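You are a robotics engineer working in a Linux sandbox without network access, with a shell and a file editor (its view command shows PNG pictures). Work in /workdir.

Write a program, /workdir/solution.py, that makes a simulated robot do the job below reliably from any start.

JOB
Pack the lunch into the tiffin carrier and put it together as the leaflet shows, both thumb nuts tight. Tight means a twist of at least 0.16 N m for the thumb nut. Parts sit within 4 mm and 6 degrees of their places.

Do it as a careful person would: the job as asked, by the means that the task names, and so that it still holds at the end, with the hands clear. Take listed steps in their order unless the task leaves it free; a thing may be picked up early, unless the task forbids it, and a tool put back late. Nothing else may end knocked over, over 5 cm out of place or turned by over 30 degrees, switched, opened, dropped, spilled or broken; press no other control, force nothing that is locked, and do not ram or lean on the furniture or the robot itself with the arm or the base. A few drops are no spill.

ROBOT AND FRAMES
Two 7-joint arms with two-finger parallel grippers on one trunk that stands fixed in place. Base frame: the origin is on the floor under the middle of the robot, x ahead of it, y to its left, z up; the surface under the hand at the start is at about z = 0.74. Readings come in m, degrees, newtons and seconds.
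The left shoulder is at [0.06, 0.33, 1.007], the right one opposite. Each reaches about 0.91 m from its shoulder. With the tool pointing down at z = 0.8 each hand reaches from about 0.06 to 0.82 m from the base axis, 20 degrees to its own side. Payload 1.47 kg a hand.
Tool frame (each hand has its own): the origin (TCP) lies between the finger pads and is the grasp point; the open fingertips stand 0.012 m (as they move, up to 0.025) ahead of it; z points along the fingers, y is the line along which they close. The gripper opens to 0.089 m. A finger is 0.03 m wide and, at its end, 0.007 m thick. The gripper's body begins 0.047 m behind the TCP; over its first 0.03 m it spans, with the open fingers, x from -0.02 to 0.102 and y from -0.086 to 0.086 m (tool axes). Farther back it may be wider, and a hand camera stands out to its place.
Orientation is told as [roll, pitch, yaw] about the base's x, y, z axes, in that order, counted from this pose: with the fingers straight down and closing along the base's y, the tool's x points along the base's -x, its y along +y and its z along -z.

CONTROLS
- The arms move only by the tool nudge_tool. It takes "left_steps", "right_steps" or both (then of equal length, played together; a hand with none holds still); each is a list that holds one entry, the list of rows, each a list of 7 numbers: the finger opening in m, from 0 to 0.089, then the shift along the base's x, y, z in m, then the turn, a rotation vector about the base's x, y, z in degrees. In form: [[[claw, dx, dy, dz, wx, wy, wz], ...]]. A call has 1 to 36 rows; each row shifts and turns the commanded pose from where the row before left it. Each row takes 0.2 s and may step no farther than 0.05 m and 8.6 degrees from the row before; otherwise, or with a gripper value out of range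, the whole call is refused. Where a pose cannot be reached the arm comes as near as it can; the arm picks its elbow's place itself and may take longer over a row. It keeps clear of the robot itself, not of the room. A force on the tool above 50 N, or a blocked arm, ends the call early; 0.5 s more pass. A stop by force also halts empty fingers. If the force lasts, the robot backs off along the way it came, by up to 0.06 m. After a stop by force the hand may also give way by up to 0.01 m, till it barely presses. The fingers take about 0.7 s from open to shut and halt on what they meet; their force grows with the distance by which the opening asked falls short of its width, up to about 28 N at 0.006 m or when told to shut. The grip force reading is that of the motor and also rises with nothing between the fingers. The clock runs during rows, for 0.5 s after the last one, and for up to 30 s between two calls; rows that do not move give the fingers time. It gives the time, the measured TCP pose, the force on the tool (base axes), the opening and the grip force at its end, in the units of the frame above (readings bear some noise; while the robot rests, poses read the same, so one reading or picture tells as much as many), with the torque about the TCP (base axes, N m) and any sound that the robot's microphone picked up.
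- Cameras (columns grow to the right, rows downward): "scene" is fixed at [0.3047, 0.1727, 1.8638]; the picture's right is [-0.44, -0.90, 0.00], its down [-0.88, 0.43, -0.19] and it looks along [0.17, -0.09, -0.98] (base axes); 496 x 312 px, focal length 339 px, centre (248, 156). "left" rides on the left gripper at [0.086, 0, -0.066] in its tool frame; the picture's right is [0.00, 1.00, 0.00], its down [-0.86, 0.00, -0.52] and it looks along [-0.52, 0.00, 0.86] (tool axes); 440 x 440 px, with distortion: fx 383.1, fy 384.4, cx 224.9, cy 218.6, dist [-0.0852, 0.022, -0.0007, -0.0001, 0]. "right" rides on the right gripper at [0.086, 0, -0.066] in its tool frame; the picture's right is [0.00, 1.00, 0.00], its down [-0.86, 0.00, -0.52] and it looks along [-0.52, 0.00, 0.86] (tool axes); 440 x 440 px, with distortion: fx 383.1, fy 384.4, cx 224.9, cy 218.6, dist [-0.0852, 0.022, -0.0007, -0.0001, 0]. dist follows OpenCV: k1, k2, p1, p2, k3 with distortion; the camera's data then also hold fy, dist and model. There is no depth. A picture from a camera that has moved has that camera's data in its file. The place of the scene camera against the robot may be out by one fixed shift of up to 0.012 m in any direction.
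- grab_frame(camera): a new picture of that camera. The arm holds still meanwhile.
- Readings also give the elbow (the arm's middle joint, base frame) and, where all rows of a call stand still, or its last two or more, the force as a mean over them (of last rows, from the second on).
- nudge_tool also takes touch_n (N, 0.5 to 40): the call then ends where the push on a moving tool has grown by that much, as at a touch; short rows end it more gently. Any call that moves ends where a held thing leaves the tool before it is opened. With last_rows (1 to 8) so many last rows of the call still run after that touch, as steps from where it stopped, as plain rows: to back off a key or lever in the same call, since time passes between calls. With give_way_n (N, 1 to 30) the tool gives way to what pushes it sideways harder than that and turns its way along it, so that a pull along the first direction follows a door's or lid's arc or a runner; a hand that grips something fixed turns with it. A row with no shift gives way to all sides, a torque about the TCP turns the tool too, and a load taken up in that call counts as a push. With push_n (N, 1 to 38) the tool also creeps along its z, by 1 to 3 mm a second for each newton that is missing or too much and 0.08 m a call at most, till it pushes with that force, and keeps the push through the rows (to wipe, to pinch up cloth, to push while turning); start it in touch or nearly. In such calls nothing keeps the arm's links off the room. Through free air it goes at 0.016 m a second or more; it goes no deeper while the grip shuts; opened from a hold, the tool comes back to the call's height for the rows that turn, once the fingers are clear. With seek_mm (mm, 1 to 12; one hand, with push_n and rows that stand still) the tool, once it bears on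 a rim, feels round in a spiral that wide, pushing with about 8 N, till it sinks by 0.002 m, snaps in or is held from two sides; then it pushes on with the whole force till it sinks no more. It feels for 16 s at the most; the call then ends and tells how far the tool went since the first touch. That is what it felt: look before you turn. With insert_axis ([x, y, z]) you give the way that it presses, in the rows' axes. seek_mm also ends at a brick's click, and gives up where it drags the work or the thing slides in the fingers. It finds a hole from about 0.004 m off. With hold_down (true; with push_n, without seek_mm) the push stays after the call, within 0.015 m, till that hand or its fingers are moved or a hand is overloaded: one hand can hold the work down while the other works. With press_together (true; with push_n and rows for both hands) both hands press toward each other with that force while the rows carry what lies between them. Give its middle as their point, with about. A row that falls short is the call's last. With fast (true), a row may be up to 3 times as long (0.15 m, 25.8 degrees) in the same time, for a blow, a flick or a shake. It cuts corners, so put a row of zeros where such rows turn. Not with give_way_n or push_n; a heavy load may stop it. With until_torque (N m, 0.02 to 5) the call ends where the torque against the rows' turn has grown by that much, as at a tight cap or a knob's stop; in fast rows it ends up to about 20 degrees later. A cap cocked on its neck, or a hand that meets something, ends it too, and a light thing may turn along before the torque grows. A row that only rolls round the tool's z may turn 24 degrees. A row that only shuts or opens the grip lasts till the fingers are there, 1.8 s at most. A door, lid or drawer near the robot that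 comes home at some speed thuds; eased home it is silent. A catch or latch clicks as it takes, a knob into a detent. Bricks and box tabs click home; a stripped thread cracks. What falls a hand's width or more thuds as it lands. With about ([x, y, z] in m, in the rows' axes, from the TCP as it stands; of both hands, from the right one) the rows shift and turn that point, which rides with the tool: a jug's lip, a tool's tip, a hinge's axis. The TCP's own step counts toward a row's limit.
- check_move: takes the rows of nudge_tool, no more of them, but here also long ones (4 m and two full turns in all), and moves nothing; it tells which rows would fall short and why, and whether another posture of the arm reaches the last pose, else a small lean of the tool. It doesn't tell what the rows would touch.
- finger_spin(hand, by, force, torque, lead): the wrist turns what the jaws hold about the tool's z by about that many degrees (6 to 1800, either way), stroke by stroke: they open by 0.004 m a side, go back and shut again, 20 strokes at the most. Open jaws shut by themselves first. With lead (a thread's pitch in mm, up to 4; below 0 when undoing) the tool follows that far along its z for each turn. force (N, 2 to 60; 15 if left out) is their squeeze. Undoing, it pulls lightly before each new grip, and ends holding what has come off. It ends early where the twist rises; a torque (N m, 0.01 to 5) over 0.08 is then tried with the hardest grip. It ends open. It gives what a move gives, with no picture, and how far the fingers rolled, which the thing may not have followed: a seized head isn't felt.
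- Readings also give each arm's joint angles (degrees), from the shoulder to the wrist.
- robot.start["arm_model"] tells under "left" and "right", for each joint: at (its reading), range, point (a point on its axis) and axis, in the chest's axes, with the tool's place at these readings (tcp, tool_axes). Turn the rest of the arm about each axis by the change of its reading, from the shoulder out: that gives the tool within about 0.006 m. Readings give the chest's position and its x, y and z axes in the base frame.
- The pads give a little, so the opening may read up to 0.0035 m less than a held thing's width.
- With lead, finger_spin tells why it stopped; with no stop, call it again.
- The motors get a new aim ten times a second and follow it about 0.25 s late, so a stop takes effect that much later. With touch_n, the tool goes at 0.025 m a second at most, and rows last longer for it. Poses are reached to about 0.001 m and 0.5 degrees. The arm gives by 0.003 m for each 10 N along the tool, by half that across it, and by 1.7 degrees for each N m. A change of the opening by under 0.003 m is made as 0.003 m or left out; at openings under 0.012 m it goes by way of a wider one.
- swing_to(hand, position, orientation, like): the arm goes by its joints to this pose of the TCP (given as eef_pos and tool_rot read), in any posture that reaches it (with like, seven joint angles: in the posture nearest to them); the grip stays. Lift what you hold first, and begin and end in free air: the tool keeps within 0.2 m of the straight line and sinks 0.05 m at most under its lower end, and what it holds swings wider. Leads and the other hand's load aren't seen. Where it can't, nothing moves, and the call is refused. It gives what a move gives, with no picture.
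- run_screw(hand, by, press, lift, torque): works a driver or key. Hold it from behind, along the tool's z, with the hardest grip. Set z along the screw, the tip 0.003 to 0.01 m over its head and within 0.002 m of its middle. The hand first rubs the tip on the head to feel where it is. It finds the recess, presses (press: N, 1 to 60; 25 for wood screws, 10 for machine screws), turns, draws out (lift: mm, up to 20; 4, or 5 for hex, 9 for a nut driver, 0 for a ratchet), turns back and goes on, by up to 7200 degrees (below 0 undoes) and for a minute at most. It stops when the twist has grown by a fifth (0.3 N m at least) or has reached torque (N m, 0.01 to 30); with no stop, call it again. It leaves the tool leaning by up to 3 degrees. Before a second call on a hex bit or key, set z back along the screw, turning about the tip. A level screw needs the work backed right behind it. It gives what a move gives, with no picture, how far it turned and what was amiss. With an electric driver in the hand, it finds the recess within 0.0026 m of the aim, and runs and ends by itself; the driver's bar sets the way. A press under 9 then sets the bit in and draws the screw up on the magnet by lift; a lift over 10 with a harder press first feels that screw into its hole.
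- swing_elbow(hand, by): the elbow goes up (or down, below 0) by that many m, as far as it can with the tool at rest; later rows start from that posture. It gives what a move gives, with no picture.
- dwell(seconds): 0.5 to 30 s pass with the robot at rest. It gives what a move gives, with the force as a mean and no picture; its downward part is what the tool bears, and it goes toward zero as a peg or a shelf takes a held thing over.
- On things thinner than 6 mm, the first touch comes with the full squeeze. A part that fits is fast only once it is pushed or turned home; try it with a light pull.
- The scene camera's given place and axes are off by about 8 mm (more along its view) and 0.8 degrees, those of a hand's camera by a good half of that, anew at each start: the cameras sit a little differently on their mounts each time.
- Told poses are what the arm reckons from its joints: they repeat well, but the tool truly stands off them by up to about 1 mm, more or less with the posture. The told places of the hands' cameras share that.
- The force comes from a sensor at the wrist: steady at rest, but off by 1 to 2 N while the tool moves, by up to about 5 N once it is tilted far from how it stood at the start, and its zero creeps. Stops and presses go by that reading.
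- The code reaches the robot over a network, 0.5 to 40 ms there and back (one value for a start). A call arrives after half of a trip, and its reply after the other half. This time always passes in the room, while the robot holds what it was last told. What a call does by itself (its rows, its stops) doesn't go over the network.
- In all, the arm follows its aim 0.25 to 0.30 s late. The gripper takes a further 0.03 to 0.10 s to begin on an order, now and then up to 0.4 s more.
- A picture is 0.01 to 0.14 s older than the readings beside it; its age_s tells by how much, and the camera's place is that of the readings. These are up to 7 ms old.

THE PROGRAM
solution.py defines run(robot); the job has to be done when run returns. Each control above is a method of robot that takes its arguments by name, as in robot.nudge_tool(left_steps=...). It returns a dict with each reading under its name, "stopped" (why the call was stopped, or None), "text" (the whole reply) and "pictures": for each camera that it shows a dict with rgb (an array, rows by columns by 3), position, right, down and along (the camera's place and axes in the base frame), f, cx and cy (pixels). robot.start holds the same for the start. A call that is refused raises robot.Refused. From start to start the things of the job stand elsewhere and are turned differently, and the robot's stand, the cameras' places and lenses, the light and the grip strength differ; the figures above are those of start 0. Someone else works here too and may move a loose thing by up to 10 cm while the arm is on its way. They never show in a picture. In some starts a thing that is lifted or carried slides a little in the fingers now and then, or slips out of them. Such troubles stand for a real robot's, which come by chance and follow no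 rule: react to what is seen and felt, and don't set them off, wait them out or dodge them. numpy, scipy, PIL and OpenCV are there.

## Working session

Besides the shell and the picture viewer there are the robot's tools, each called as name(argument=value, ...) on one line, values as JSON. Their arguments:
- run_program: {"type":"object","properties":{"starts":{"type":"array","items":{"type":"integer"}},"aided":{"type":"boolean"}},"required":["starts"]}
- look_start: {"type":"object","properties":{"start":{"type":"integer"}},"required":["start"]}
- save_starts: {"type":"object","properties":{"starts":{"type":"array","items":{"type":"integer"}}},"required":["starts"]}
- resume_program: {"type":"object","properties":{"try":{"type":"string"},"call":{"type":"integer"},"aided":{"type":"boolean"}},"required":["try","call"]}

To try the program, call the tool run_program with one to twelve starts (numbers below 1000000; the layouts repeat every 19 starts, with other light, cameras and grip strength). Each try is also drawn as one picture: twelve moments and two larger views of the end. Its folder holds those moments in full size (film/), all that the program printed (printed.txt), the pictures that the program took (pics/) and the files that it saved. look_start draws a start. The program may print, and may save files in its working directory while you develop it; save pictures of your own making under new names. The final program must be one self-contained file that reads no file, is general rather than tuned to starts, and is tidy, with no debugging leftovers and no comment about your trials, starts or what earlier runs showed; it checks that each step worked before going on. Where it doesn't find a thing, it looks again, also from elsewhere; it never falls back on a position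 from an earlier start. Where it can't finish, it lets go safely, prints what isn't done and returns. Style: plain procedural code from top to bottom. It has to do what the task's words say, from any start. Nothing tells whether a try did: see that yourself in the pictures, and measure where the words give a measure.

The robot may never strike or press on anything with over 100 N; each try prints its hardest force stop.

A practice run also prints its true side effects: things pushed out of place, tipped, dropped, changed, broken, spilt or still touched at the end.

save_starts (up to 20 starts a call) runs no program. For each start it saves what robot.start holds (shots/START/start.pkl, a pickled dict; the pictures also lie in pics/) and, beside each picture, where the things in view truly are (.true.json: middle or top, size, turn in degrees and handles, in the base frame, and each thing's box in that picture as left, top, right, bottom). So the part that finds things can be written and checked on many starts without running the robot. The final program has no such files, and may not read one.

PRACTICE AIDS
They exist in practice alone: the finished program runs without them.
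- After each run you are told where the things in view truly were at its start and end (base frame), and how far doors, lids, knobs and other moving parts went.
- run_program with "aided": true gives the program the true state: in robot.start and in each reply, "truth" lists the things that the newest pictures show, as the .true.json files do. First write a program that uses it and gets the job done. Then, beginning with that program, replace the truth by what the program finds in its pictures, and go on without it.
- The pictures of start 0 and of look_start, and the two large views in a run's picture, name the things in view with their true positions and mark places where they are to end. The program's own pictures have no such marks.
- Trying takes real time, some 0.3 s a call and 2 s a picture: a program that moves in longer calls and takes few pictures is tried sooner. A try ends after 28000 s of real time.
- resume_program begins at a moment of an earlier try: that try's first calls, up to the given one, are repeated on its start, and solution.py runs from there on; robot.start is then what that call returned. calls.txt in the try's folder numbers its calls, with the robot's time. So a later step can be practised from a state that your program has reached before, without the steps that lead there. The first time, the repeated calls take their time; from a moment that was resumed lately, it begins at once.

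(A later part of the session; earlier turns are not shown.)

```bash
cd /workdir && cat src/c_edges.py
```

```text
# ---------------------------------------------------------------- fitting parts to edges

def edge_rows(points, tangents, face_a, face_b, tube=0.0, dark=False):
    """Edge samples: point, tangent, normals of the two faces that meet there, radius of a round bar, darkness."""
    sides = [(points, sign * tangents, face_a, face_b) for sign in ((1, -1) if tube else (1,))]
    return np.vstack([np.column_stack([np.broadcast_to(column, points.shape) for column in side]
                                      + [np.full((len(points), 2), (tube, dark))]) for side in sides])


def circle_edge(radius, z, count, x=0.0, faces=(1, 0), keep=lambda radial: slice(None), **bar):
    """`faces`: the flat face looks up (1), down (-1) or is absent (0); the round face looks out (1) or in (-1)."""
    radial = ring(1.0, 0.0, count)
    radial = radial[keep(radial)]
    return edge_rows(radial * radius + (x, 0, z), np.cross(UP, radial), faces[0] * UP, faces[1] * radial, **bar)


def line_edge(start, end, count, tube=0.0):
    """A straight edge, or with `tube` both sides of a round bar."""
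    tangent = np.subtract(end, start) / length(np.subtract(end, start))
    return edge_rows(np.linspace(start, end, count), tangent, 0 * UP, 0 * UP, tube)


def cylinder_edges(radius, bottom, top, count):
    return stacked(circle_edge(radius, top, count, faces=(1, 1)), circle_edge(radius, bottom, count, faces=(-1, 1)),
                   line_edge((0, 0, bottom + 0.001), (0, 0, top - 0.001), 5, radius))


def eyelets(z, hole):
    return [edge for side in (1, -1) for edge in (
        circle_edge(hole, z, 16, side * ROD_OFFSET),
        circle_edge(0.009, z, 28, side * ROD_OFFSET, keep=lambda radial: side * radial[:, 0] > -0.5))]


def rod_edges(bottom):
    count = int((ROD_TOP - bottom) / 0.005) + 4
    return stacked(*[edge for x in (ROD_OFFSET, -ROD_OFFSET) for edge in (
        line_edge((x, 0, bottom), (x, 0, ROD_TOP - 0.001), count, 0.003), circle_edge(0.003, ROD_TOP, 12, x))])


def from_the_side(*edges):
    """Edges that count only where a part is seen from the side of its y axis."""
    edges = stacked(*edges)
    edges[:, 6:12] = 0, 1, -1.5, 0, -1, -1.5
    return edges


def strand_edges(radius, z, slope):
    """One turn of the noodles' oval nest, where its surface slopes by some degrees."""
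    radial = ring(1.0, 0.0, int(2400 * radius) + 8)
    tangents = np.cross(UP, radial) * (1.66, 1, 1)
    tangents /= length(tangents)[:, None]
    face = np.cos(np.radians(slope)) * UP + np.sin(np.radians(slope)) * np.cross(tangents, UP)
    return edge_rows(radial * (1.66 * radius, radius, 0) + z * UP, tangents, face, face)


RIM = circle_edge(0.061, 0.0506, 72, tube=0.002, dark=True)
EDGES = {
    "frame": stacked(circle_edge(0.061, 0.005, 72, keep=lambda radial: np.abs(radial[:, 1]) > 0.17), rod_edges(0.02)),
    "tier": stacked(RIM, *eyelets(0.0423, 0.00425)),
    "lid": circle_edge(0.0622, 0.0089, 96),
    "handle": stacked(line_edge((-0.031, 0, 0.0683), (0.031, 0, 0.0683), 20, 0.0077), *eyelets(0.0398, 0.0038), from_the_side(
        line_edge((-0.064, 0, 0.0385), (0.064, 0, 0.0385), 24, 0.002), *[edge for side in (1, -1) for edge in (
            line_edge((side * ROD_OFFSET, 0, 0.003), (side * ROD_OFFSET, 0, 0.034), 10, 0.009),
            line_edge((side * 0.035, 0, 0.044), (side * 0.035, 0, 0.058), 5, 0.002))])),
    "nut": stacked(cylinder_edges(0.0122, 0.0045, 0.0139, 40), circle_edge(0.0034, 0.0139, 16),
                   circle_edge(0.008, 0.0004, 24, faces=(-1, 0)), circle_edge(0.0042, 0.0004, 16, faces=(-1, 0))),
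    "pot": stacked(cylinder_edges(0.0207, 0.0226, 0.031, 48), circle_edge(0.019, 0.0, 32, faces=(-1, 0)),
                   line_edge((0, 0, 0.002), (0, 0, 0.02), 12, 0.0195)),
    "parcel": stacked(*[ring(radius, z, 12) + corner for radius, z in ((0.0009, 0.0), (0.0055, 0.01), (0.0055, 0.0235), (0.0021, 0.0297))
                        for corner in rectangle((0.0248, 0.0384))]),
    "noodles": stacked(*[strand_edges(radius, 0.03, 0) for radius in np.linspace(0.004, 0.021, 9)], strand_edges(0.023, 0.027, 45),
                       strand_edges(0.0245, 0.023, 70), strand_edges(0.0255, 0.018, 85), strand_edges(0.026, 0.012, 90)),
}
HELD_EDGES = {  # what the camera sees of a part that is in its own hand
    "lid": EDGES["lid"], "nut": EDGES["nut"],
    "tier": stacked(circle_edge(0.0606, 0.052, 144, tube=0.0018, dark=True), circle_edge(0.0623, 0.0047, 96, faces=(0, 1)), *eyelets(0.0429, 0.0046)),
    "handle": stacked(*eyelets(0.0398, 0.0041)[:2], *[line_edge((0.04, y, 0.04), (0.066, y, 0.04), 12) for y in (0.0062, -0.0062)],
                      line_edge((0, 0, 0.0683), (0.028, 0, 0.0683), 12, 0.0078), line_edge((0.0327, -0.004, 0.0735), (0.0327, 0.004, 0.0735), 12),
                      line_edge((0.0373, -0.005, 0.04), (0.0373, 0.005, 0.04), 8)),
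}
ROD_END = stacked(line_edge((0, 0, 0.185), (0, 0, 0.1955), 12, 0.003), circle_edge(0.003, 0.1957, 24, faces=(0, -1)), circle_edge(0.0022, ROD_TOP, 12))
SLEEVE = stacked(circle_edge(0.009, 0.183, 36), circle_edge(0.0039, 0.183, 24, faces=(0, 1)), line_edge((0, 0, 0.165), (0, 0, 0.18), 8, 0.009))


def carrier_edges(parts, lowest):
    """Edges of the rods, as far as they stand free over a height, and of some packed parts, with the nuts that are on."""
    bare = max([lowest] + [SEATS[name] + 0.044 for name in STATE["packed"] if kind_of(name) in ("tier", "handle")])
    edges = stacked(rod_edges(bare), *[EDGES[kind_of(part)] + np.eye(14)[2] * SEATS[part] for part in parts if part in STATE["packed"]])
    for seat in [seat[:3, 3] for name, seat in STATE["packed"].items() if kind_of(name) == "nut"]:
        edges = stacked(edges[length(edges[:, :2] - seat[:2]) > 0.012], EDGES["nut"] + np.r_[seat, np.zeros(11)])
    return edges


def edges_of(name):
    """The edges of a part; for the frame, those of its rods together with the parts that lie uppermost on it."""
    return carrier_edges((top_part(), "handle"), 0.02) if name == "frame" and STATE["packed"] else EDGES[kind_of(name)]


def outline_edges(view, pose, solid):
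    """Edge samples spread evenly round the outline of a convex solid."""
    order = cv2.convexHull(project(view, apply(pose, solid)).astype(np.float32), clockwise=True, returnPoints=False).ravel()
    loop = solid[np.r_[order, order[0]]]
    run = np.r_[0, np.cumsum(length(np.diff(loop, axis=0)))]
    points = np.transpose([np.interp(np.arange(48) / 48 * run[-1], run, axis) for axis in loop.T])
    tangents = np.roll(points, -1, axis=0) - np.roll(points, 1, axis=0)
    return edge_rows(points, tangents / length(tangents)[:, None], 0 * UP, 0 * UP, dark=True)


def visible_edges(view, pose, edges):
    """Points in the part's frame where the picture should show an edge, their pixels, directions across, darkness."""
    if edges.shape[1] == 3:
        edges = outline_edges(view, pose, edges)
    toward = apply(inverse(pose), view["camera"][:3, 3]) - edges[:, :3]
    toward /= length(toward)[:, None]
    sideways = np.cross(edges[:, 3:6], toward)
    points = edges[:, :3] + edges[:, 12:13] * sideways / length(sideways)[:, None]
    pixels = project(view, apply(pose, points))
    along = project(view, apply(pose, points + 1e-4 * edges[:, 3:6])) - pixels
    across = along[:, ::-1] * (-1, 1) / length(along)[:, None]
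    faces = edges[:, 6:12].reshape(-1, 2, 3)
    facing = ((faces * toward[:, None]).sum(axis=2).max(axis=1) > 0.03) | ~faces.any(axis=(1, 2))
    seen = facing & ((length(sideways) > 0.75) | (edges[:, 12] < 0.01)) & (sample(view["free"], pixels[None])[0] > 0)
    return points[seen], pixels[seen], across[seen], edges[seen, 13:] > 0


def contrast(inner, outer, dark):
    """Size of a colour step; for a dark bar only a step up to a brighter outside counts."""
    return length(outer - inner) * ~(dark & ((outer - inner).sum(axis=2) < 0))


def edge_profiles(view, pixels, across, dark, span):
    """Contrast at half-pixel steps across each expected edge."""
    steps = np.arange(-span - 1.5, span + 1.6, 0.5)
    line = pixels[:, None] + across[:, None] * steps[:, None]
    along = (across[:, ::-1] * (1, -1))[:, None]
    colours = sum(sample(view["image"], line + offset * along) for offset in (-1, 0, 1)) / 3
    return steps[2:-2], contrast(colours[:, :-4], colours[:, 4:], dark)


def nearest_edges(view, pose, edges, span):
    """For each expected edge the best one within `span` pixels: part points, found pixels, directions, offsets."""
    points, pixels, across, dark = visible_edges(view, pose, edges)
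    if not len(points):
        return points, pixels, across, np.zeros(0)
    steps, strength = edge_profiles(view, pixels, across, dark, span)
    peak = (strength[:, 1:-1] >= strength[:, :-2]) & (strength[:, 1:-1] > strength[:, 2:]) & (strength[:, 1:-1] > 12)
    score = peak * np.sqrt(strength[:, 1:-1]) * np.exp(-(steps[1:-1] / span) ** 2)
    best, row = score.argmax(axis=1) + 1, np.arange(len(points))
    before, top, after = strength[row, best - 1], strength[row, best], strength[row, best + 1]
    offset = steps[best] + 0.25 * (before - after) / np.minimum(before - 2 * top + after, -1e-6)
    offset[~peak.any(axis=1)] = np.nan
    return points, pixels + across * offset[:, None], across, offset


def edge_misses(view, pose, found):
    points, pixels, across, _ = found
    return np.nan_to_num(((project(view, apply(pose, points)) - pixels) * across).sum(axis=1))


def edge_score(views, pose, edges, tolerance=0.8):
    """Share of the expected edges that the pictures show within `tolerance` pixels."""
    offsets = np.concatenate([nearest_edges(view, pose, edges, 3)[3] for view in views])
    return (np.abs(offsets) < tolerance).sum() / max(len(offsets), 20)


def edge_support(view, pose, edges, shifts=np.zeros((1, 2))):
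    """Summed colour change across the expected edges, for each of some shifts in the picture."""
    _, pixels, across, dark = visible_edges(view, pose, edges)
    if not len(pixels):
        return np.zeros(len(shifts))
    spots, step = pixels[:, None] + shifts, 1.5 * across[:, None]
    return np.sqrt(contrast(sample(view["image"], spots - step), sample(view["image"], spots + step), dark)).sum(axis=0)


def shifts_within(reach):
    return np.mgrid[-reach:reach + 1:2, -reach:reach + 1:2].reshape(2, -1).T


def matched_edges(view, pose, edges, span):
    """Like `nearest_edges`; over a wide span the edges are looked for all together."""
    if span < 10:
        return nearest_edges(view, pose, edges, span)
    points, pixels, across, _ = visible_edges(view, pose, edges)
    shifts = shifts_within(span)
    return points, pixels + shifts[edge_support(view, pose, edges, shifts).argmax()], across, None


def solve(misses, change, scale):
    """Least squares that discounts misses beyond `scale` pixels; `change` counts in expected spreads."""
    for _ in range(4):
        miss = misses(change)
        slopes = np.transpose([(misses(change + 1e-3 * axis) - miss) / 1e-3 for axis in np.eye(len(change))])
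        step = np.zeros(len(change))
        for _ in range(4):
            weighted = slopes.T / (1 + ((miss + slopes @ step) / scale) ** 2) / scale ** 2
            step = -np.linalg.solve(weighted @ slopes + np.eye(len(change)), weighted @ miss + change)
        change = change + step
        if np.abs(slopes @ step).max(initial=0) < 1:
            break
    return change


def fit_edges(views, start, edges, spread, spans, axes=np.eye(4)):
    """Pose that lays the edges on the pictures; `spread` is the doubt about `start` (m and degrees) in `axes` of the part."""
    def posed(trial):
        return varied(start @ axes, trial * spread) @ inverse(axes)
    change = np.zeros(6)
    for span in spans:
        found = [matched_edges(view, posed(change), edges, span) for view in views]
        change = solve(lambda trial: np.concatenate([edge_misses(view, posed(trial), edge) for view, edge in zip(views, found)]),
                       change, min(span / 4, 3))
    return posed(change)


def line_directions(view):
    """Per pixel a vector: its size tells how clear a fine line is there, its angle is twice that of the line's normal."""
    grey = np.log(view["rgb"].astype(np.float32).mean(axis=2) + 10)
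    fine = cv2.GaussianBlur(grey, (0, 0), 0.6) - cv2.GaussianBlur(grey, (0, 0), 1.8)
    slope = cv2.Sobel(fine, -1, 1, 0) + 1j * cv2.Sobel(fine, -1, 0, 1)
    doubled = slope ** 2 / (np.abs(slope) ** 2 + 0.04)
    return cv2.GaussianBlur(np.dstack([doubled.real, doubled.imag]).astype(np.float32), (0, 0), 1.5)


def strand_score(views, pose):
    """How well the line directions in some views follow the strands of the noodles; about 1 at the best."""
    agreement = []
    for view in views:
        _, pixels, across, _ = visible_edges(view, pose, EDGES["noodles"])
        if len(pixels):
            agreement += list((sample(view["image"], pixels[None])[0] @ (1, 1j) / (across @ (1, 1j)) ** 2).real)
    return 2.5 * sum(agreement) / max(len(agreement), 150)


def fit_strands(views, start):
    def posed(trial):
        return start @ shift(*0.004 * trial[:2]) @ turn(z=8 * trial[2])
    options = {"initial_simplex": np.eye(4, 3), "xatol": 0.04, "fatol": 0.002}
    return posed(minimize(lambda trial: -strand_score(views, posed(trial)), np.zeros(3), method="Nelder-Mead", options=options).x)


def fit_part(name, views, start, spread, spans=(12, 8, 6, 4, 3, 2.5)):
    """A part's pose near `start`; `spread` is the doubt about its middle, in the base's axes."""
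    if name == "noodles":
        return fit_strands(views, start)
    return fit_edges(views, start, edges_of(name), spread, spans, inverse(start) @ shift(*middle(name, start)))


def fit_mount(hand, views, start, edges):
    """Finds how the camera really sits, from views of one round part that lies flat; tells how well they then agree."""
    spread = np.array([0.01, 0.01, 0.0002, 0.02, 0.02, 0] + [0.004] * 3 + [0.4] * 3 + [0.1, 0.1])

    def adopt(trial):
        part, STATE["mount"][hand] = np.split(trial * spread, [6])
        for view in views:
            view["camera"] = camera_pose(view)
        return varied(start, part)

    def misses(trial):
        pose = adopt(trial)
        return np.concatenate([edge_misses(view, pose, edge) for view, edge in zip(views, found)])
    change = np.zeros(len(spread))
    for span in (36, 14, 8, 6, 4, 3, 2, 2):
        found = [matched_edges(view, adopt(change), edges, span) for view in views]
        change = solve(misses, change, min(span / 4, 3))
    return min(edge_score([view], adopt(change), edges, 1.5) for view in views)
```

```bash
cd /workdir && cat src/d_find.py src/e_look.py
```

```text
# ---------------------------------------------------------------- finding things

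WOOD = np.array([193.0, 160.0, 121.0])
CELL = 0.002
TABLE_AREA = ((0.16, -0.75), (1.05, 0.75))
BOARD_SIZES = ((0.34, 0.3), (0.3, 0.3))
COLOURS = {  # ranges of hue, saturation and brightness
    "wood": (-75, -38, 0.19, 0.5, 60, 400), "grey": (-180, 180, 0, 0.12, 95, 400), "dark": (-180, 180, 0, 9, 0, 105),
    "green": (-140, -95, 0.2, 9, 40, 400), "yellow": (-92, -64, 0.45, 9, 40, 400), "pink": (-30, 5, 0.2, 0.6, 40, 400),
    "leaf": (-130, -92, 0.55, 9, 20, 400), "red": (-22, 15, 0.35, 9, 20, 400), "blue": (95, 155, 0.15, 9, 30, 400),
    "straw": (-100, -45, 0.1, 0.55, 60, 400), "brown": (-50, -28, 0.42, 0.95, 30, 400),
    "brass": (-100, -62, 0.7, 9, 20, 400)}


def coloured(view, colour):
    """Mask of the pixels of a colour."""
    image = view["image"] * STATE["gains"][view["hand"]] + 4
    red, blue = np.log(image[..., 0] / image[..., 1]), np.log(image[..., 2] / image[..., 1])
    tones = np.dstack([np.degrees(np.arctan2(blue, red)), np.hypot(red, blue), image[..., 1]])
    return cv2.inRange(tones, COLOURS[colour][::2], COLOURS[colour][1::2]) > 0


def balance_colours(hand, views):
    for _ in range(3):
        wood = np.vstack([view["image"][coloured(view, "wood") & (view["rgb"][..., 0] < 250)] for view in views])
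        STATE["gains"][hand] = WOOD / np.median(wood, axis=0)


def disc(radius):
    return cv2.getStructuringElement(cv2.MORPH_ELLIPSE, (2 * int(radius) + 1,) * 2)


def stranded(view, distance):
    """Mask of areas that are pale and full of fine lines."""
    pixel = distance / view["focal"][0]
    grey = cv2.GaussianBlur(view["image"][..., 1], (0, 0), 0.7)
    lines = cv2.morphologyEx(grey, cv2.MORPH_BLACKHAT, disc(0.002 / pixel + 1)) > 0.0045 / distance * grey + 0.8
    closed = cv2.morphologyEx(lines.astype(np.uint8), cv2.MORPH_CLOSE, disc(0.005 / pixel))
    closed &= cv2.morphologyEx(coloured(view, "straw").astype(np.uint8), cv2.MORPH_CLOSE, disc(0.004 / pixel))
    return cv2.morphologyEx(closed, cv2.MORPH_OPEN, disc(0.011 / pixel)) > 0


def mask_of(view, colour, point):
    """Soft mask of a colour, or of strands at about the distance of a point."""
    mask = stranded(view, length(view["camera"][:3, 3] - point)) if colour == "strands" else coloured(view, colour)
    return cv2.GaussianBlur(mask.astype(np.float32), (0, 0), 1.0)


def ground_grid(low, high):
    return np.dstack(np.meshgrid(np.arange(low[0], high[0], CELL), np.arange(low[1], high[1], CELL), indexing="ij"))


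def edge_directions(image):
    """Per cell a complex number: its size tells how clear an edge is, its angle is twice that of the edge's normal."""
    slope = cv2.Sobel(image, -1, 0, 1) + 1j * cv2.Sobel(image, -1, 1, 0)
    return (slope ** 2).sum(axis=2) / ((np.abs(slope) ** 2).sum(axis=2) + 90 ** 2)


def mosaic(views, feature, grid, z):
    """Mean over the views of a colour, or of the edge directions, as seen on the level z."""
    points = np.c_[grid.reshape(-1, 2), np.full(grid[..., 0].size, z)]
    total, count = 0.0, 0.2
    for view in views:
        pixels = project(view, points).reshape(grid.shape)
        free = sample(view["free"], pixels)
        if feature == "circle":
            total = total + free * edge_directions(sample(view["image"], pixels))
        else:
            total = total + free * sample(mask_of(view, feature, point_seen(view, view["centre"], z)), pixels)
        count = count + free
    return total / count


def tier_marks(colour):
    return [("circle", 0.0506, 0.058, 0.064, 1.0), (colour, 0.035, 0.045, 0.07, 1.5)]


def spot_marks(colour, z, inner, outer, weight=1.0):
    return [(colour, z, 0, inner, weight), (colour, z, outer, outer + 0.012, -1.5)]


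MARKS = {  # what shows from above in a ring round a part's middle: feature, height, inner and outer radius, weight
    "green tier": tier_marks("green"), "yellow tier": tier_marks("yellow"), "pink tier": tier_marks("pink"),
    "frame": [("circle", 0.0, 0.059, 0.063, 1.5), ("dark", 0.025, 0, 0.01, -1.0), ("circle", 0.0506, 0.058, 0.064, -0.5)],
    "lid": [("circle", 0.012, 0.06, 0.064, 1.0), *spot_marks("dark", 0.03, 0.009, 0.018, 0.6)],
    "handle": spot_marks("brown", 0.0736, 0.03, 0.042, 3.0),
    "nut": [("circle", 0.013, 0.01, 0.014, 0.8), ("circle", 0.013, 0.002, 0.005, 0.5), *spot_marks("brass", 0.01, 0.011, 0.024, 0.6)],
    "parcel": spot_marks("leaf", 0.02, 0.024, 0.04), "noodles": spot_marks("strands", 0.025, 0.028, 0.052),
    "red pot": spot_marks("red", 0.028, 0.019, 0.032), "blue pot": spot_marks("blue", 0.028, 0.019, 0.032)}


def likely_spots(name, views, grid, floor):
    """The places on a level that look most like a part from above, best first, as (x, y, likeness)."""
    offsets = CELL * (np.arange(-36, 37)[:, None] + 1j * np.arange(-36, 37))
    likeness = 0.0
    for feature, z, inner, outer, weight in MARKS[sort_of(name)]:
        kernel = (np.abs(offsets) >= inner) & (np.abs(offsets) <= outer)
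        kernel = kernel / kernel.sum() * (np.exp(-2j * np.angle(offsets)) if feature == "circle" else 1)
        likeness = likeness + weight * fftconvolve(mosaic(views, feature, grid, floor + z), kernel, "same").real
    peaks = (likeness == cv2.dilate(likeness, np.ones((15, 15)))) & (likeness > 0.15)
    spots = np.c_[grid[peaks], likeness[peaks]]
    return spots[np.argsort(-spots[:, 2])]


SOFT = ("parcel", "noodles")
FALLEN = {"pot": ((20, 0, 0), (85, 0, 0), (180, 0, 0)), "nut": ((90, 0, 0), (180, 0, 0)), "parcel": ((90, 0, 0), (0, 90, 0))}
ROUND = ("pot", "nut", "lid")
FREE = np.array([0.004, 0.004, 0.004, 3, 3, 4])
LEVEL = np.array([0.005, 0.005, 0, 0, 0, 6])
LYING = np.array([0.005, 0.005, 0.0002, 2, 2, 8])


def leaf_image(view, point):
    """An image that is dark where the picture has the colour of a parcel's leaf."""
    leaf, closer = coloured(view, "leaf"), disc(0.005 * view["focal"][0] / length(view["camera"][:3, 3] - point))
    masks = np.dstack([leaf, leaf | coloured(view, "green")]).astype(np.float32)
    return 150 * (1 - cv2.GaussianBlur(cv2.morphologyEx(masks, cv2.MORPH_CLOSE, closer), (0, 0), 1.0))


def prepared(name, views, point):
    """The views that show a point; soft food has a vague outline, so for it they hold its colour or its strands."""
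    views = [view for view in views if sample(view["free"], project(view, point + ring(0.02, 0, 6))[None]).any()]
    if kind_of(name) not in SOFT:
        return views
    return [{**view, "image": line_directions(view) if name == "noodles" else leaf_image(view, point)} for view in views]


def match(name, views, pose):
    if name == "noodles":
        return strand_score(views, pose)
    return edge_score(views, pose, edges_of(name), 2.2 if kind_of(name) == "parcel" else 1.0)


def resting(name, spot, attitude):
    """Pose of a part that lies in an attitude with its mark over a spot."""
    mark = apply(attitude, MARKS[sort_of(name)][0][1] * UP)
    return shift(*(spot - (*mark[:2], apply(attitude, SHAPES[kind_of(name)])[:, 2].min()))) @ attitude


def best_heading(name, views, spot, attitude=np.eye(4)):
    headings = (0,) if kind_of(name) in ROUND else range(0, 360 if tilt_of(attitude) else 180, 3)
    poses = [resting(name, spot, turn(z=heading) @ attitude) for heading in headings]
    if name == "noodles":
        return max(poses, key=lambda pose: strand_score(views, pose))
    return max(poses, key=lambda pose: sum(edge_support(view, pose, edges_of(name), shifts_within(8)).max() for view in views))


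def sloped(name, pose):
    """A level pose laid onto the plane that fits the ground under it, which differs at the edge of a board."""
    points = apply(pose, SHAPES[kind_of(name)]) * (1, 1, 0)
    centre = points.mean(axis=0)
    points = np.vstack([(points - centre) * share for share in (0.3, 0.6, 0.9)])
    along_x, along_y, height = np.linalg.lstsq(points + UP, ground_height(points + centre), rcond=None)[0]
    return shift(*centre[:2], height) @ turn(np.degrees(along_y), -np.degrees(along_x)) @ turn(z=heading_of(pose[:3, 0]))


def fit_upright(name, views, start):
    """An upright part stands level unless it clearly leans; it is likelier to lean at the edge of a board."""
    level = fit_part(name, views, start, LEVEL)
    leaning = sloped(name, level)
    bonus = 0.03 if tilt_of(leaning) > 2 else 0.2
    leaning = fit_part(name, views, leaning, LYING if kind_of(name) == "nut" else FREE)
    points = apply(level, SHAPES[kind_of(name)])
    buried = (table_height(points, -0.002) - points[:, 2]).max() > 0.007
    return level if not buried and match(name, views, level) + bonus > match(name, views, leaning) else leaning


def examine(name, views, spot):
    """The best fitting way for a part to lie at a spot, and how well it fits."""
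    views = prepared(name, views, spot + 0.01 * UP)
    if len(views) < 2:
        return np.eye(4), 0.0
    poses = [fit_upright(name, views, best_heading(name, views, spot))]
    if kind_of(name) == "nut":  # looks much the same upside down
        poses.append(fit_part(name, views, resting(name, spot, turn(x=180)), LEVEL))
    if max(match(name, views, pose) for pose in poses) < 0.8:
        starts = [best_heading(name, views, spot, turn(x=92))] if name == "handle" else [
            resting(name, spot, turn(z=heading) @ turn(*rotation)) for rotation in FALLEN.get(kind_of(name), ()) for heading in range(0, 360, 30)]
        poses += [fit_part(name, views, start, LYING if tilt_of(start) > 45 else FREE, (16, 8, 6, 4, 2.5)) for start in starts]
    return max(((pose, match(name, views, pose) - 0.1 * (45 < tilt_of(pose) < 179.9)) for pose in poses), key=lambda fit: fit[1])


def find_boards(views, grid, evidence):
    """Pose and size of each board; `evidence` is high for their colour and low for the table's."""
    offsets = CELL * (np.arange(-125, 126)[:, None] + 1j * np.arange(-125, 126))
    options, boards = [], []
    for size, heading in itertools.product(BOARD_SIZES, range(-24, 25, 3)):
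        local = offsets * np.exp(-1j * np.radians(heading))
        outside = np.maximum(np.abs(local.real) - size[0] / 2, np.abs(local.imag) - size[1] / 2)
        likeness = fftconvolve(evidence, -np.sign(outside) * (np.abs(outside) < 0.03), "same")
        peaks = likeness == cv2.dilate(likeness, np.ones((101, 101)))
        options += [(value, size, shift(*spot, TABLE) @ turn(z=heading)) for value, spot in zip(likeness[peaks], grid[peaks])]
    for _ in BOARD_SIZES:
        _, size, pose = max(options, key=lambda option: option[0])
        options = [option for option in options if option[1] != size and length(option[2][:3, 3] - pose[:3, 3]) > 0.28]
        points = rectangle(size, BOARD_THICKNESS)
        edges = stacked(*[line_edge(start, end, 40) for start, end in zip(points, np.roll(points, 1, axis=0))])
        boards.append((fit_edges(views, pose, edges, LEVEL, (8, 5, 3)), np.array(size)))
    return boards


def map_table(views):
    """Finds the two boards, the wall at the table's right end, and the leaflet that rises where the bare table ends ahead."""
    grid = ground_grid(*TABLE_AREA)
    wood = mosaic(views, "wood", grid, TABLE)
    STATE["boards"] = find_boards(views, grid, mosaic(views, "grey", grid, TABLE + BOARD_THICKNESS) - wood)
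    boards = ground_height(np.c_[grid.reshape(-1, 2), np.zeros(wood.size)]).reshape(wood.shape) > TABLE
    table = cv2.morphologyEx((wood > 0.3).astype(np.uint8), cv2.MORPH_OPEN, disc(8)) | boards
    beyond = cv2.morphologyEx(1 - table, cv2.MORPH_OPEN, np.ones((65, 65))) > 0
    row, column = np.argwhere(boards).mean(axis=0).astype(int)
    wall = np.median([grid[0, np.flatnonzero(line[:column]).max(initial=0), 1] for line in beyond[row - 40:row + 40]])
    fronts = [grid[row + np.append(beyond[row:, index], True).argmax() - 1, index] for index in range(0, wood.shape[1], 10)]
    ramp = [(x + 0.19 * share, y, TABLE + 0.27 * share) for x, y in fronts for share in np.linspace(0, 1, 17) if x > grid[row, 0, 0] + 0.1]
    STATE["wall"] = wall = max(wall, min(pose[1, 3] for pose, _ in STATE["boards"]) - 0.38)
    STATE["fixtures"] = stacked(ramp, [(x, wall, z) for x in np.arange(0.1, 0.9, 0.02) for z in np.arange(TABLE, 1.4, 0.02)])


def vacant(spot, name):
    """True if no other known part lies at a spot, or only the carrier that the part may have got into."""
    others = [other for other in PLACES if other != name and other not in STATE["packed"] and other != "frame"]
    others += [other for other in STATE["packed"] if sort_of(other) == sort_of(name)]
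    return all(cv2.pointPolygonTest(cv2.convexHull(cloud_of(other)[:, :2].astype(np.float32)), spot[:2].tolist(), False) < 0 for other in others)


def locate(name, views, area, floor=TABLE + 0.005):
    """Searches an area for a part and notes its pose; tells whether it was found."""
    levels = (floor, floor - 0.06) if name == "handle" else (floor,)  # its wooden bar lies low once it has fallen over
    spots = [spot for level in levels for spot in likely_spots(name, views, ground_grid(*area), level) if vacant(spot, name)]
    fits = [(None, 0.0)]
    for x, y, likeness in sorted(spots, key=lambda spot: -spot[2])[:3]:
        pose, score = examine(name, views, np.array([x, y, ground_height(np.array([[x, y, 0]]))[0]]))
        fits.append((pose, score + 0.15 * min(likeness, 1) if score > 0.45 else 0.0))
        if fits[-1][1] > 0.75:
            break
    pose, score = max(fits, key=lambda fit: fit[1])
    if score > 0.58:
        PLACES[name] = pose
    return score > 0.58


def area_round(point, reach):
    return point[:2] - reach, point[:2] + reach


# ---------------------------------------------------------------- looking round

SURVEY = {  # places of the camera over the table: x, y, heading, lean
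    "left": ((0.55, 0.5, 19, 10), (0.55, 0.31, -2, 10), (0.55, 0.12, -23, 10), (0.72, 0.12, -18, 26), (0.72, 0.31, -2, 26), (0.72, 0.5, 14, 26)),
    "right": ((0.58, 0.02, 34, 5), (0.58, -0.15, 19, 5), (0.52, -0.24, 90, 5), (0.56, -0.3, 3, 10),
              (0.72, -0.3, 3, 26), (0.72, -0.13, 17, 26), (0.72, 0.04, 29, 26))}
SEARCH_ORDER = ("green tier", "pink tier", "yellow tier", "lid", "frame", "handle", "noodles",
                "parcel 1", "parcel 2", "blue pot", "red pot", "nut 1", "nut 2")


def pictures_from(hand, poses):
    views = []
    for pose in poses:
        travel(hand, pose)
        views.append(take_picture(hand))
    return views


def survey():
    """Pictures of the whole table, from a little elsewhere each time."""
    offset = 0.015 * ((STATE["surveys"] + 1) % 3 - 1)
    STATE["surveys"] += 1
    return [view for hand in HANDS for view in pictures_from(
        hand, [tool((x + offset, y + offset, 1.17), heading, lean) @ shift(*-CAMERA) for x, y, heading, lean in SURVEY[hand]])]


def calibrate(hand, views):
    """Measures how a hand's camera sits, on a tier or the lid that stands level and handy."""
    grid, options = ground_grid(*TABLE_AREA), []
    for name in ("green tier", "yellow tier", "pink tier", "lid"):
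        for x, y, likeness in likely_spots(name, views, grid, TABLE + 0.005)[:3]:
            inner, outer = (ground_height(np.array([[x, y, 0]]), margin)[0] for margin in (-0.02, 0.075))
            awkward = abs(length(SHOULDER[hand][:2] - (x, y)) - 0.48) + 0.3 * (inner != outer) + (SIDE[hand] * y < 0)
            if likeness > (0.55 if name == "lid" else 0.85):
                options.append((awkward - 2 * min(likeness, 0.9), name, x, y, inner))
    for _, name, *spot in sorted(options)[:3]:
        pose, edges = shift(*spot), EDGES["lid"] if name == "lid" else RIM
        poses = view_poses(hand, apply(pose, edges[:, :3].mean(axis=0)), 8, (0.18, 0.36), (-10, 5, 20, 35, 45))
        close = pictures_from(hand, poses)
        showing = [view for view in views if len(visible_edges(view, pose, edges)[0]) > 0.7 * len(edges)]
        if fit_mount(hand, close + showing, pose, edges) > 0.55:
            return
        STATE["mount"][hand] = np.zeros(8)
    raise Setback(f"the {hand} camera could not be measured")


def look_closer(name, views):
    """Takes near views of the spots that look most like a part; tells whether it was found at one."""
    for x, y, _ in [spot for spot in likely_spots(name, views, ground_grid(*TABLE_AREA), TABLE + 0.005) if vacant(spot, name)][:3]:
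        hand, spot = HANDS[int(y < 0.05)], np.array([x, y, TABLE + 0.02])
        try:
            if locate(name, pictures_from(hand, view_poses(hand, spot, 2)), area_round(spot, 0.08)):
                return True
        except Setback as setback:
            print(f"No near view: {setback}.")
    return False


def find_loose_parts(views):
    """Finds afresh all that is not packed; a part may also have dropped onto the carrier."""
    loose = [name for name in SEARCH_ORDER if name not in STATE["packed"] and (name != "frame" or not STATE["packed"])]
    last_seen = {name: PLACES.pop(name) for name in loose if name in PLACES}
    for name in loose:
        if not locate(name, views, TABLE_AREA) and STATE["packed"]:
            centre = PLACES["frame"][:3, 3]
            locate(name, views, area_round(centre, 0.09), ground_height(centre[None])[0])
    for name in loose:
        if name not in PLACES and not look_closer(name, views) and name in last_seen:
            PLACES[name] = last_seen[name]


def explore():
    views = survey()
    for hand in HANDS:
        balance_colours(hand, [view for view in views if view["hand"] == hand])
    map_table(views)
    for x, y, _ in likely_spots("frame", views, ground_grid(*TABLE_AREA), TABLE + 0.005)[:1]:
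        STATE["fixtures"] = stacked(STATE["fixtures"], *[ring(ROD_OFFSET, z, 24, x) + (0, y, TABLE) for z in np.linspace(0, ROD_TOP, 12)])
    for hand in HANDS:
        if not STATE["mount"][hand].any():
            calibrate(hand, [view for view in views if view["hand"] == hand])
    views = [aimed(view) for view in views]
    map_table(views)
    find_loose_parts(views)
    missing = [name for name in SEARCH_ORDER if name not in PLACES]
    if missing:
        raise Setback("not found: " + ", ".join(missing))


def look_at(hand, name):
    """Finds a loose part from close by; returns the views."""
    centre = middle(name, PLACES[name])
    views = pictures_from(hand, view_poses(hand, centre, 3 if name == "frame" else 2))
    if not locate(name, views, area_round(centre, 0.14), ground_height(centre[None])[0]):
        raise Setback(f"the {name} is not where it was")
    return views


def place_carrier(pose):
    PLACES["frame"] = pose
    PLACES.update({name: pose @ seat for name, seat in STATE["packed"].items()})


def find_carrier(views, area):
    """Finds the carrier where it was, else in an area by its uppermost part; tells whether it was found."""
    def fitted(start):
        pose = fit_part("frame", views, start, LEVEL)
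        return match("frame", views, pose), pose if pose[:3, 0] @ PLACES["frame"][:3, 0] > 0 else pose @ turn(z=180)
    fits, level = [fitted(PLACES["frame"])], PLACES["frame"][2, 3]
    if fits[0][0] < 0.6:
        mark = "handle" if "handle" in STATE["packed"] else top_part()
        for x, y, _ in likely_spots(mark, views, ground_grid(*area), level + SEATS.get(mark, 0.005))[:2]:
            fits.append(fitted(best_heading("frame", views, np.array([x, y, table_height(np.array([[x, y, 0]]))[0]]))))
    score, pose = max(fits, key=lambda fit: fit[0])
    if score > 0.42:
        place_carrier(pose)
    return score > 0.42


def measure_carrier(hand):
    """Measures where the rods stand, as this hand sees them; returns the views."""
    for _ in range(3):
        before = PLACES["frame"][:3, 3]
        views = pictures_from(hand, view_poses(hand, before + 0.15 * UP, 3, (0.23,), (-10, 0, 10)))
        if not find_carrier(views, area_round(before, 0.15)):
            break
        if length(PLACES["frame"][:3, 3] - before) < 0.03:
            place_carrier(fit_edges(views, PLACES["frame"], carrier_edges((), 0.11), LEVEL / 3, (3, 2.5, 2)))
            return views
    raise Setback("the carrier is not where it was")
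```

```bash
cd /workdir && cat src/f_handle.py
```

```text
# ---------------------------------------------------------------- taking and putting down

def wall_spot(angle, heading):
    return 0.0595 * np.cos(np.radians(angle)), 0.0595 * np.sin(np.radians(angle)), 0.045, heading


GRIPS = {  # spots held (x, y, z, heading; the part's axes), how far behind them the TCP stands, width, squeeze
    "frame": (((ROD_OFFSET, 0, 0.1845, 90), (ROD_OFFSET, 0, 0.1845, -90)), 0.0, 0.006, 0.006),
    "tier": ((wall_spot(63, -27), wall_spot(-63, 27)), 0.014, 0.006, 0.006),
    "parcel": (((0, 0, 0.016, 0),), 0.016, 0.052, 0.003), "noodles": (((0, 0, 0.015, 0),), 0.014, 0.053, 0.004),
    "pot": (((0, 0, 0.025, 0),), 0.0155, 0.042, 0.003), "lid": (((0, 0, 0.023, 0),), 0.015, 0.021, 0.021),
    "handle": (((0, 0, 0.0683, 0),), 0.014, 0.0155, 0.0155), "nut": (((0, 0, 0.009, 0),), 0.02, 0.024, 0.024)}
SLANTS = {  # leans and rolls of the tool with which a part can go straight into the carrier
    "noodles": ((8, 0),), "handle": ((0, 0), (0, 12), (0, -12), (0, 24), (0, -24))}
PLAY = {  # how a held part may shift and turn, in the tool's axes
    "tier": (0.0007, 0.0005, 0.002, 0.7, 1.5, 1.5), "handle": (0.0005, 0.0005, 0.002, 1, 1, 0.5),
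    "lid": (0.001, 0.0005, 0.002, 1, 2, 0), "nut": (0.0007, 0.0005, 0.001, 0.7, 2, 0)}
TIPPING_LEAN = 45
SOFT_GRIP = 4.5  # N
FOOD = (*SOFT, "pot")


def wide_enough(name, width):
    return min(IDLE_OPENING, width + (0.007 if in_carrier(name) else 0.012 if kind_of(name) == "nut" else 0.018))


def grasp_at(name, base, spot, lean, roll=0):
    kind = kind_of(name)
    return base @ tool(spot[:3], spot[3], lean) @ turn(x=roll) @ shift(np.clip(lean / 30, -1, 1) * 0.006 * (kind == "nut"), 0, -GRIPS[kind][1])


def fallen_grasps(name):
    """Ways to hold a part that has fallen over: leaning, to tip it up, or from above, to turn it to a handier heading."""
    pose = PLACES[name]
    on_side = tilt_of(pose) < 135
    first = heading_of(-pose[:3, 2] if on_side else pose[:3, 0])
    for angle, lean in itertools.product(range(0, 360, 30 if kind_of(name) in ROUND and not on_side else 180), (TIPPING_LEAN, 0, 15, -15)):
        hold = grasp_at(name, shift(*middle(name, pose)), (0, 0, 0, first + angle), lean)
        width = np.ptp(cloud_of(name) @ hold[:3, 1])
        if name == "handle":  # across its two posts
            hold, width = tool(apply(pose, 0.063 * UP) + (0.011 + abs(lean) / 8000) * UP, first + angle, lean), 0.0746
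        if width < 0.08 and not (lean == TIPPING_LEAN and on_side and angle):
            yield pose, hold, width, "tip" if lean == TIPPING_LEAN else "turn", float(lean != TIPPING_LEAN)


def grasps(name):
    """Ways to hold a part as it stands: its pose (turned where it is symmetric), the tool's, the width, the use and a cost."""
    kind = kind_of(name)
    spots, _, width, _ = GRIPS[kind]
    for angle, spot in itertools.product(range(0, 360, 15 if kind in ROUND else 180), spots):
        part = PLACES[name] @ turn(z=angle)
        for lean, roll in SLANTS.get(kind, ((0, 0),)):
            yield part, grasp_at(name, part, spot, lean, roll), width, "fit", abs(roll) / 60
        for lean in (15, -15, 30):
            yield part, grasp_at(name, part, spot, lean), width, "move", 0.3 + abs(lean) / 100
        for lean in (0, 15, -15, 30) * (kind == "parcel"):
            yield part, grasp_at(name, part, (*spot[:3], 90), lean), 0.038, "move", 0.4 + abs(lean) / 100


def cramped_grasps(name, plain):
    """Grasps that get a part out of a tier where it lies amiss: off its middle or aslant, to keep off wall and rods."""
    rolls, lifts = ((0,), (0, 0.004)) if kind_of(name) in ROUND else ((0, 6, -6, 12, -12), (0, 0.004, 0.008))
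    for (part, pose, width, use, cost), aside, roll, higher in itertools.product(plain, (0, 0.006, -0.006, 0.01, -0.01), rolls, lifts):
        cramped = shift(z=higher) @ pose @ shift(z=0.015) @ turn(x=roll) @ shift(aside, 0, -0.015)
        yield part, cramped, width, "move" if use == "fit" else use, cost + 30 * abs(aside) + abs(roll) / 40 + 60 * higher


def sinking(pose, opening):
    """How far the fingertips would reach under the height that they have to keep over the ground."""
    tips = np.vstack([apply(pose, corners(box)) for width in (opening, opening - 0.012) for box in finger_boxes(max(width, 0))[:2]])
    tips = np.vstack(np.linspace(tips, tips.reshape(-1, 2, 4, 3)[:, ::-1].reshape(-1, 3), 9))
    return (ground_height(tips, 0.003) + 0.0015 - tips[:, 2]).max()


def approach(hand, pose):
    """The way down to a pose: from travel height, by a place to look from, and along the fingers at last."""
    near = pose @ shift(z=-0.03)
    hover = above(hand, near, near[2, 3] + 0.055)
    return [above(hand, hover, TRAVEL_HEIGHT), hover, near, pose]


def effort(hand, pose, opening, cloud, least_room=0.004):
    """What it costs to go to a pose; infinite if the arm cannot or the gripper would touch something."""
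    if not (reachable(hand, pose) and clearance(pose, opening, cloud) > least_room and reachable(hand, pose @ shift(z=-0.03))):
        return np.inf
    way = approach(hand, pose)
    room = min(clearance(start + share * (end - start), opening, cloud) for start, end in zip(way, way[1:]) for share in (0.33, 0.67, 1))
    joints, span = posture(hand, pose)
    if room < least_room or not reachable(hand, way[0]):
        return np.inf
    return 30 * max(0, 0.016 - room) + 300 * max(0, 0.004 - room) + abs(joints[6]) / 900 + 3 * max(0, span - 0.58) + 2 * length((way[0] - pose)[:2, 3])


def holds(name, hands):
    """The feasible ways to take a part, cheapest first."""
    cloud, cramped, options = obstacles(name), in_carrier(name) and kind_of(name) in FOOD, []
    plain = (grasps if tilt_of(PLACES[name]) < 45 else fallen_grasps)(name)
    for part, pose, width, use, cost in cramped_grasps(name, plain) if cramped else plain:
        opening = wide_enough(name, width)
        lift = max(0.0, sinking(pose, opening))
        pose = shift(z=lift) @ pose
        for hand in hands if lift < 0.0045 else ():
            options.append({"name": name, "hand": hand, "part": part, "grip": inverse(part) @ pose, "width": width, "use": use,
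                            "cost": cost + 60 * lift + effort(hand, pose, opening, cloud, 0.0005 if cramped else 0.004)})
    return sorted([option for option in options if option["cost"] < np.inf], key=lambda option: option["cost"])


def grip_force(hand):
    return STATE["reading"][hand + "_grip_force"]


def check_hold(hold):
    hand = hold["hand"]
    between = gap(hand) > STATE["opening"][hand] + 0.0005 or grip_force(hand) > 1.2
    if not between or not -0.005 - 0.003 * (kind_of(hold["name"]) in SOFT) < gap(hand) - hold["width"] < 0.003:
        raise Setback(f"the {hold['name']} is not held as it should be")


def shut_on(hold):
    """Shuts the fingers on a part; on soft food a little farther each time, until the grip is just firm."""
    hand, kind = hold["hand"], kind_of(hold["name"])
    opening = max(0.0, hold["width"] - GRIPS[kind][3])
    set_opening(hand, hold["width"] + 0.003)
    set_opening(hand, opening)
    for _ in range(3 * (kind in SOFT)):
        if grip_force(hand) > SOFT_GRIP - 1.2:
            break
        opening -= (SOFT_GRIP - grip_force(hand)) / 2400
        set_opening(hand, opening + 0.006)
        set_opening(hand, opening)
    check_hold(hold)


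def carry_height(hold):
    """Height of the TCP at which the held part passes over the rods, or the frame over all the rest."""
    under = (hold["part"] @ hold["grip"])[2, 3] - apply(hold["part"], SHAPES[kind_of(hold["name"])])[:, 2].min()
    return max(TRAVEL_HEIGHT, under + (0.84 if hold["name"] == "frame" else PLACES["frame"][2, 3] + ROD_TOP + 0.012))


def reach_for(name, hand, pose, step):
    """Goes to a pose at a part; the shorter the step, the lighter the touch that stops it."""
    if move(hand, pose, step=step, touch_n=1.5 + 900 * step):
        raise Setback(f"the fingers met something at the {name}")


def still_there(name, views):
    pose = fit_part(name, views, PLACES[name], FREE / 4, (8, 6, 4, 3)) if views else PLACES[name]
    return not views or match(name, views, pose) > 0.25 and length(middle(name, pose) - middle(name, PLACES[name])) < 0.006


def take(hold, views):
    """Takes a part, with two more looks on the way down; gives up, and tells so, if the part has moved."""
    name, hand, centre = hold["name"], hold["hand"], middle(hold["name"], hold["part"])
    spread = (LEVEL if tilt_of(hold["part"]) < 0.1 else FREE) / 3
    travel(hand, approach(hand, hold["part"] @ hold["grip"])[1])
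    views = prepared(name, views + [take_picture(hand)], centre)
    pose = fit_part(name, views, hold["part"], spread, (6, 4, 3, 2.5))
    if match(name, views[-1:], pose) < 0.3:
        return False
    hold["part"] = PLACES[name] = pose
    *_, near, grasp = approach(hand, pose @ hold["grip"])
    set_opening(hand, wide_enough(name, hold["width"]))
    reach_for(name, hand, near, 0.005)
    if not still_there(name, prepared(name, [take_picture(hand)], centre)):
        return False
    reach_for(name, hand, grasp, 0.001 if kind_of(name) in SOFT else 0.003)
    settle(hand, grasp)
    hold["grip"] = inverse(pose) @ tool_pose(hand)
    shut_on(hold)
    STATE["hold"] = hold
    rise(hand, carry_height(hold))
    check_hold(hold)
    return True


def measure_hold(hold):
    """Sees how the part sits in the fingers now, since it may slide there; returns the view."""
    kind = kind_of(hold["name"])
    check_hold(hold)
    view = take_picture(hold["hand"])
    if kind in HELD_EDGES and tilt_of(hold["part"]) < 45:
        start, edges, axes = view["tool"] @ inverse(hold["grip"]), HELD_EDGES[kind], shift(z=GRIPS[kind][0][0][2])
        axes[:3, :3] = hold["grip"][:3, :3]
        fits = [(fit_edges([view], shift(z=-drop) @ start, edges, np.array(PLAY[kind]), (14, 9, 6, 4, 3), axes), drop) for drop in (0, 0.004, 0.008)]
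        score, pose = max(((edge_score([view], pose, edges, 1.0) - 8 * drop, pose) for pose, drop in fits), key=lambda fit: fit[0])
        if score > 0.4:
            hold["grip"] = inverse(pose) @ view["tool"]
    return view


def let_go(hold, goal):
    """Opens the fingers a little and draws them off the part."""
    hand = hold["hand"]
    PLACES[hold["name"]] = goal
    set_opening(hand, hold["width"] + (0.006 if kind_of(hold["name"]) in ("parcel", "pot") else 0.011))
    play(hand, [np.zeros(6)] * 2)
    STATE["hold"] = None
    move(hand, tool_pose(hand) @ shift(z=-0.03), step=0.01)
    rise(hand)
    set_opening(hand, IDLE_OPENING)


def lower(hand, distance, force=2.5):
    """Goes down until a touch; returns the distance that was left."""
    end = shift(z=-distance) @ tool_pose(hand)
    for left, step in ((0.008, 0.004), (0.0, 0.001)):
        drop = tool_pose(hand)[2, 3] - end[2, 3] - left
        count = int(np.ceil(drop / step))
        if count > 0 and play(hand, [np.r_[0, 0, -drop / count, 0, 0, 0]] * count + [np.zeros(6)], touch_n=force):
            break
    return tool_pose(hand)[2, 3] - end[2, 3]


def put_down(hold, goal):
    hand = hold["hand"]
    travel(hand, approach(hand, goal @ hold["grip"])[1], carry_height(hold))
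    measure_hold(hold)
    settle(hand, shift(z=0.025) @ goal @ hold["grip"])
    if lower(hand, 0.025 if kind_of(hold["name"]) in SOFT else 0.028) > 0.018:
        raise Setback(f"the {hold['name']} came down on something")
    STATE["brought"].pop(hold["name"], None)
    let_go(hold, goal)


def level_spots(radius):
    """Spots on the boards, between them and on to the wall where a thing of some radius stands level."""
    outline = np.vstack([apply(pose, rectangle(size)) for pose, size in STATE["boards"]])[:, :2]
    at_wall = [(x, STATE["wall"]) for x, _ in outline[np.argsort(outline[:, 1])[:2]]]
    hull = cv2.convexHull(np.vstack([outline, at_wall]).astype(np.float32))
    grid = ground_grid(*TABLE_AREA)[::8, ::8].reshape(-1, 2)
    spots = np.array([(x, y, 0) for x, y in grid.tolist() if cv2.pointPolygonTest(hull, (x, y), True) > radius])
    spots[:, 2] = ground_height(spots, radius)
    return spots[spots[:, 2] == ground_height(spots, -radius)]


def distance_to(spots, cloud):
    return length(spots[:, None, :2] - cloud[:, :2]).min(axis=1)


def rest_attitude(hold):
    """How a held part is to be set down: level; a fallen one with its foot along x, and tipped up if it is held for that."""
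    part = hold["part"]
    if hold["use"] in ("fit", "move"):
        return np.eye(4)
    attitude = turn(z=-heading_of(-part[:3, 2] if tilt_of(part) < 135 else (part @ hold["grip"])[:3, 0])) @ part
    tipping = tilt_of(part) if hold["name"] == "handle" else TIPPING_LEAN + 30  # beside a low part the camera would meet the table
    return turn(y=tipping * (hold["use"] == "tip")) @ attitude


def free_rest(hold, keep_clear):
    """A pose in which to set a held part down with room round it: level, or tipped up if it has fallen over."""
    name, hand = hold["name"], hold["hand"]
    radius = length(SHAPES[kind_of(name)][:, :2]).max()
    cloud, spots = obstacles(name), level_spots(min(radius, 0.04) + 0.012)
    room = np.minimum(distance_to(spots, cloud) - radius, distance_to(spots, keep_clear) - max(0.13, radius + 0.09))
    reach = {side: length((spots - SHOULDER[side])[:, :2]) for side in HANDS}
    cost = 8 * np.maximum(0, 0.06 - room) + np.abs(reach[hand] - 0.52) + np.maximum(0, reach[other(hand)] - 0.66) / 2
    attitude = rest_attitude(hold)
    for spot in spots[np.argsort(cost + 9 * (room < 0.012))][:min(80, (room >= 0.012).sum())]:
        options = []
        for angle in (0, 30, -30) if hold["use"] == "turn" else range(0, 360, 30):
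            goal = resting(name, spot, turn(z=heading_of(spot - SHOULDER[hand]) + angle) @ attitude)
            goal = shift(z=max(0.0, sinking(goal @ hold["grip"], hold["width"] + 0.012))) @ goal
            wobbly = name == "handle" and np.ptp(ground_height(apply(goal, SHAPES[name] * 1.1))) > 0
            options.append((np.inf if wobbly else effort(hand, goal @ hold["grip"], hold["width"] + 0.012, cloud), angle, goal))
        if min(options)[0] < np.inf:
            return min(options)[2]
    return None
```

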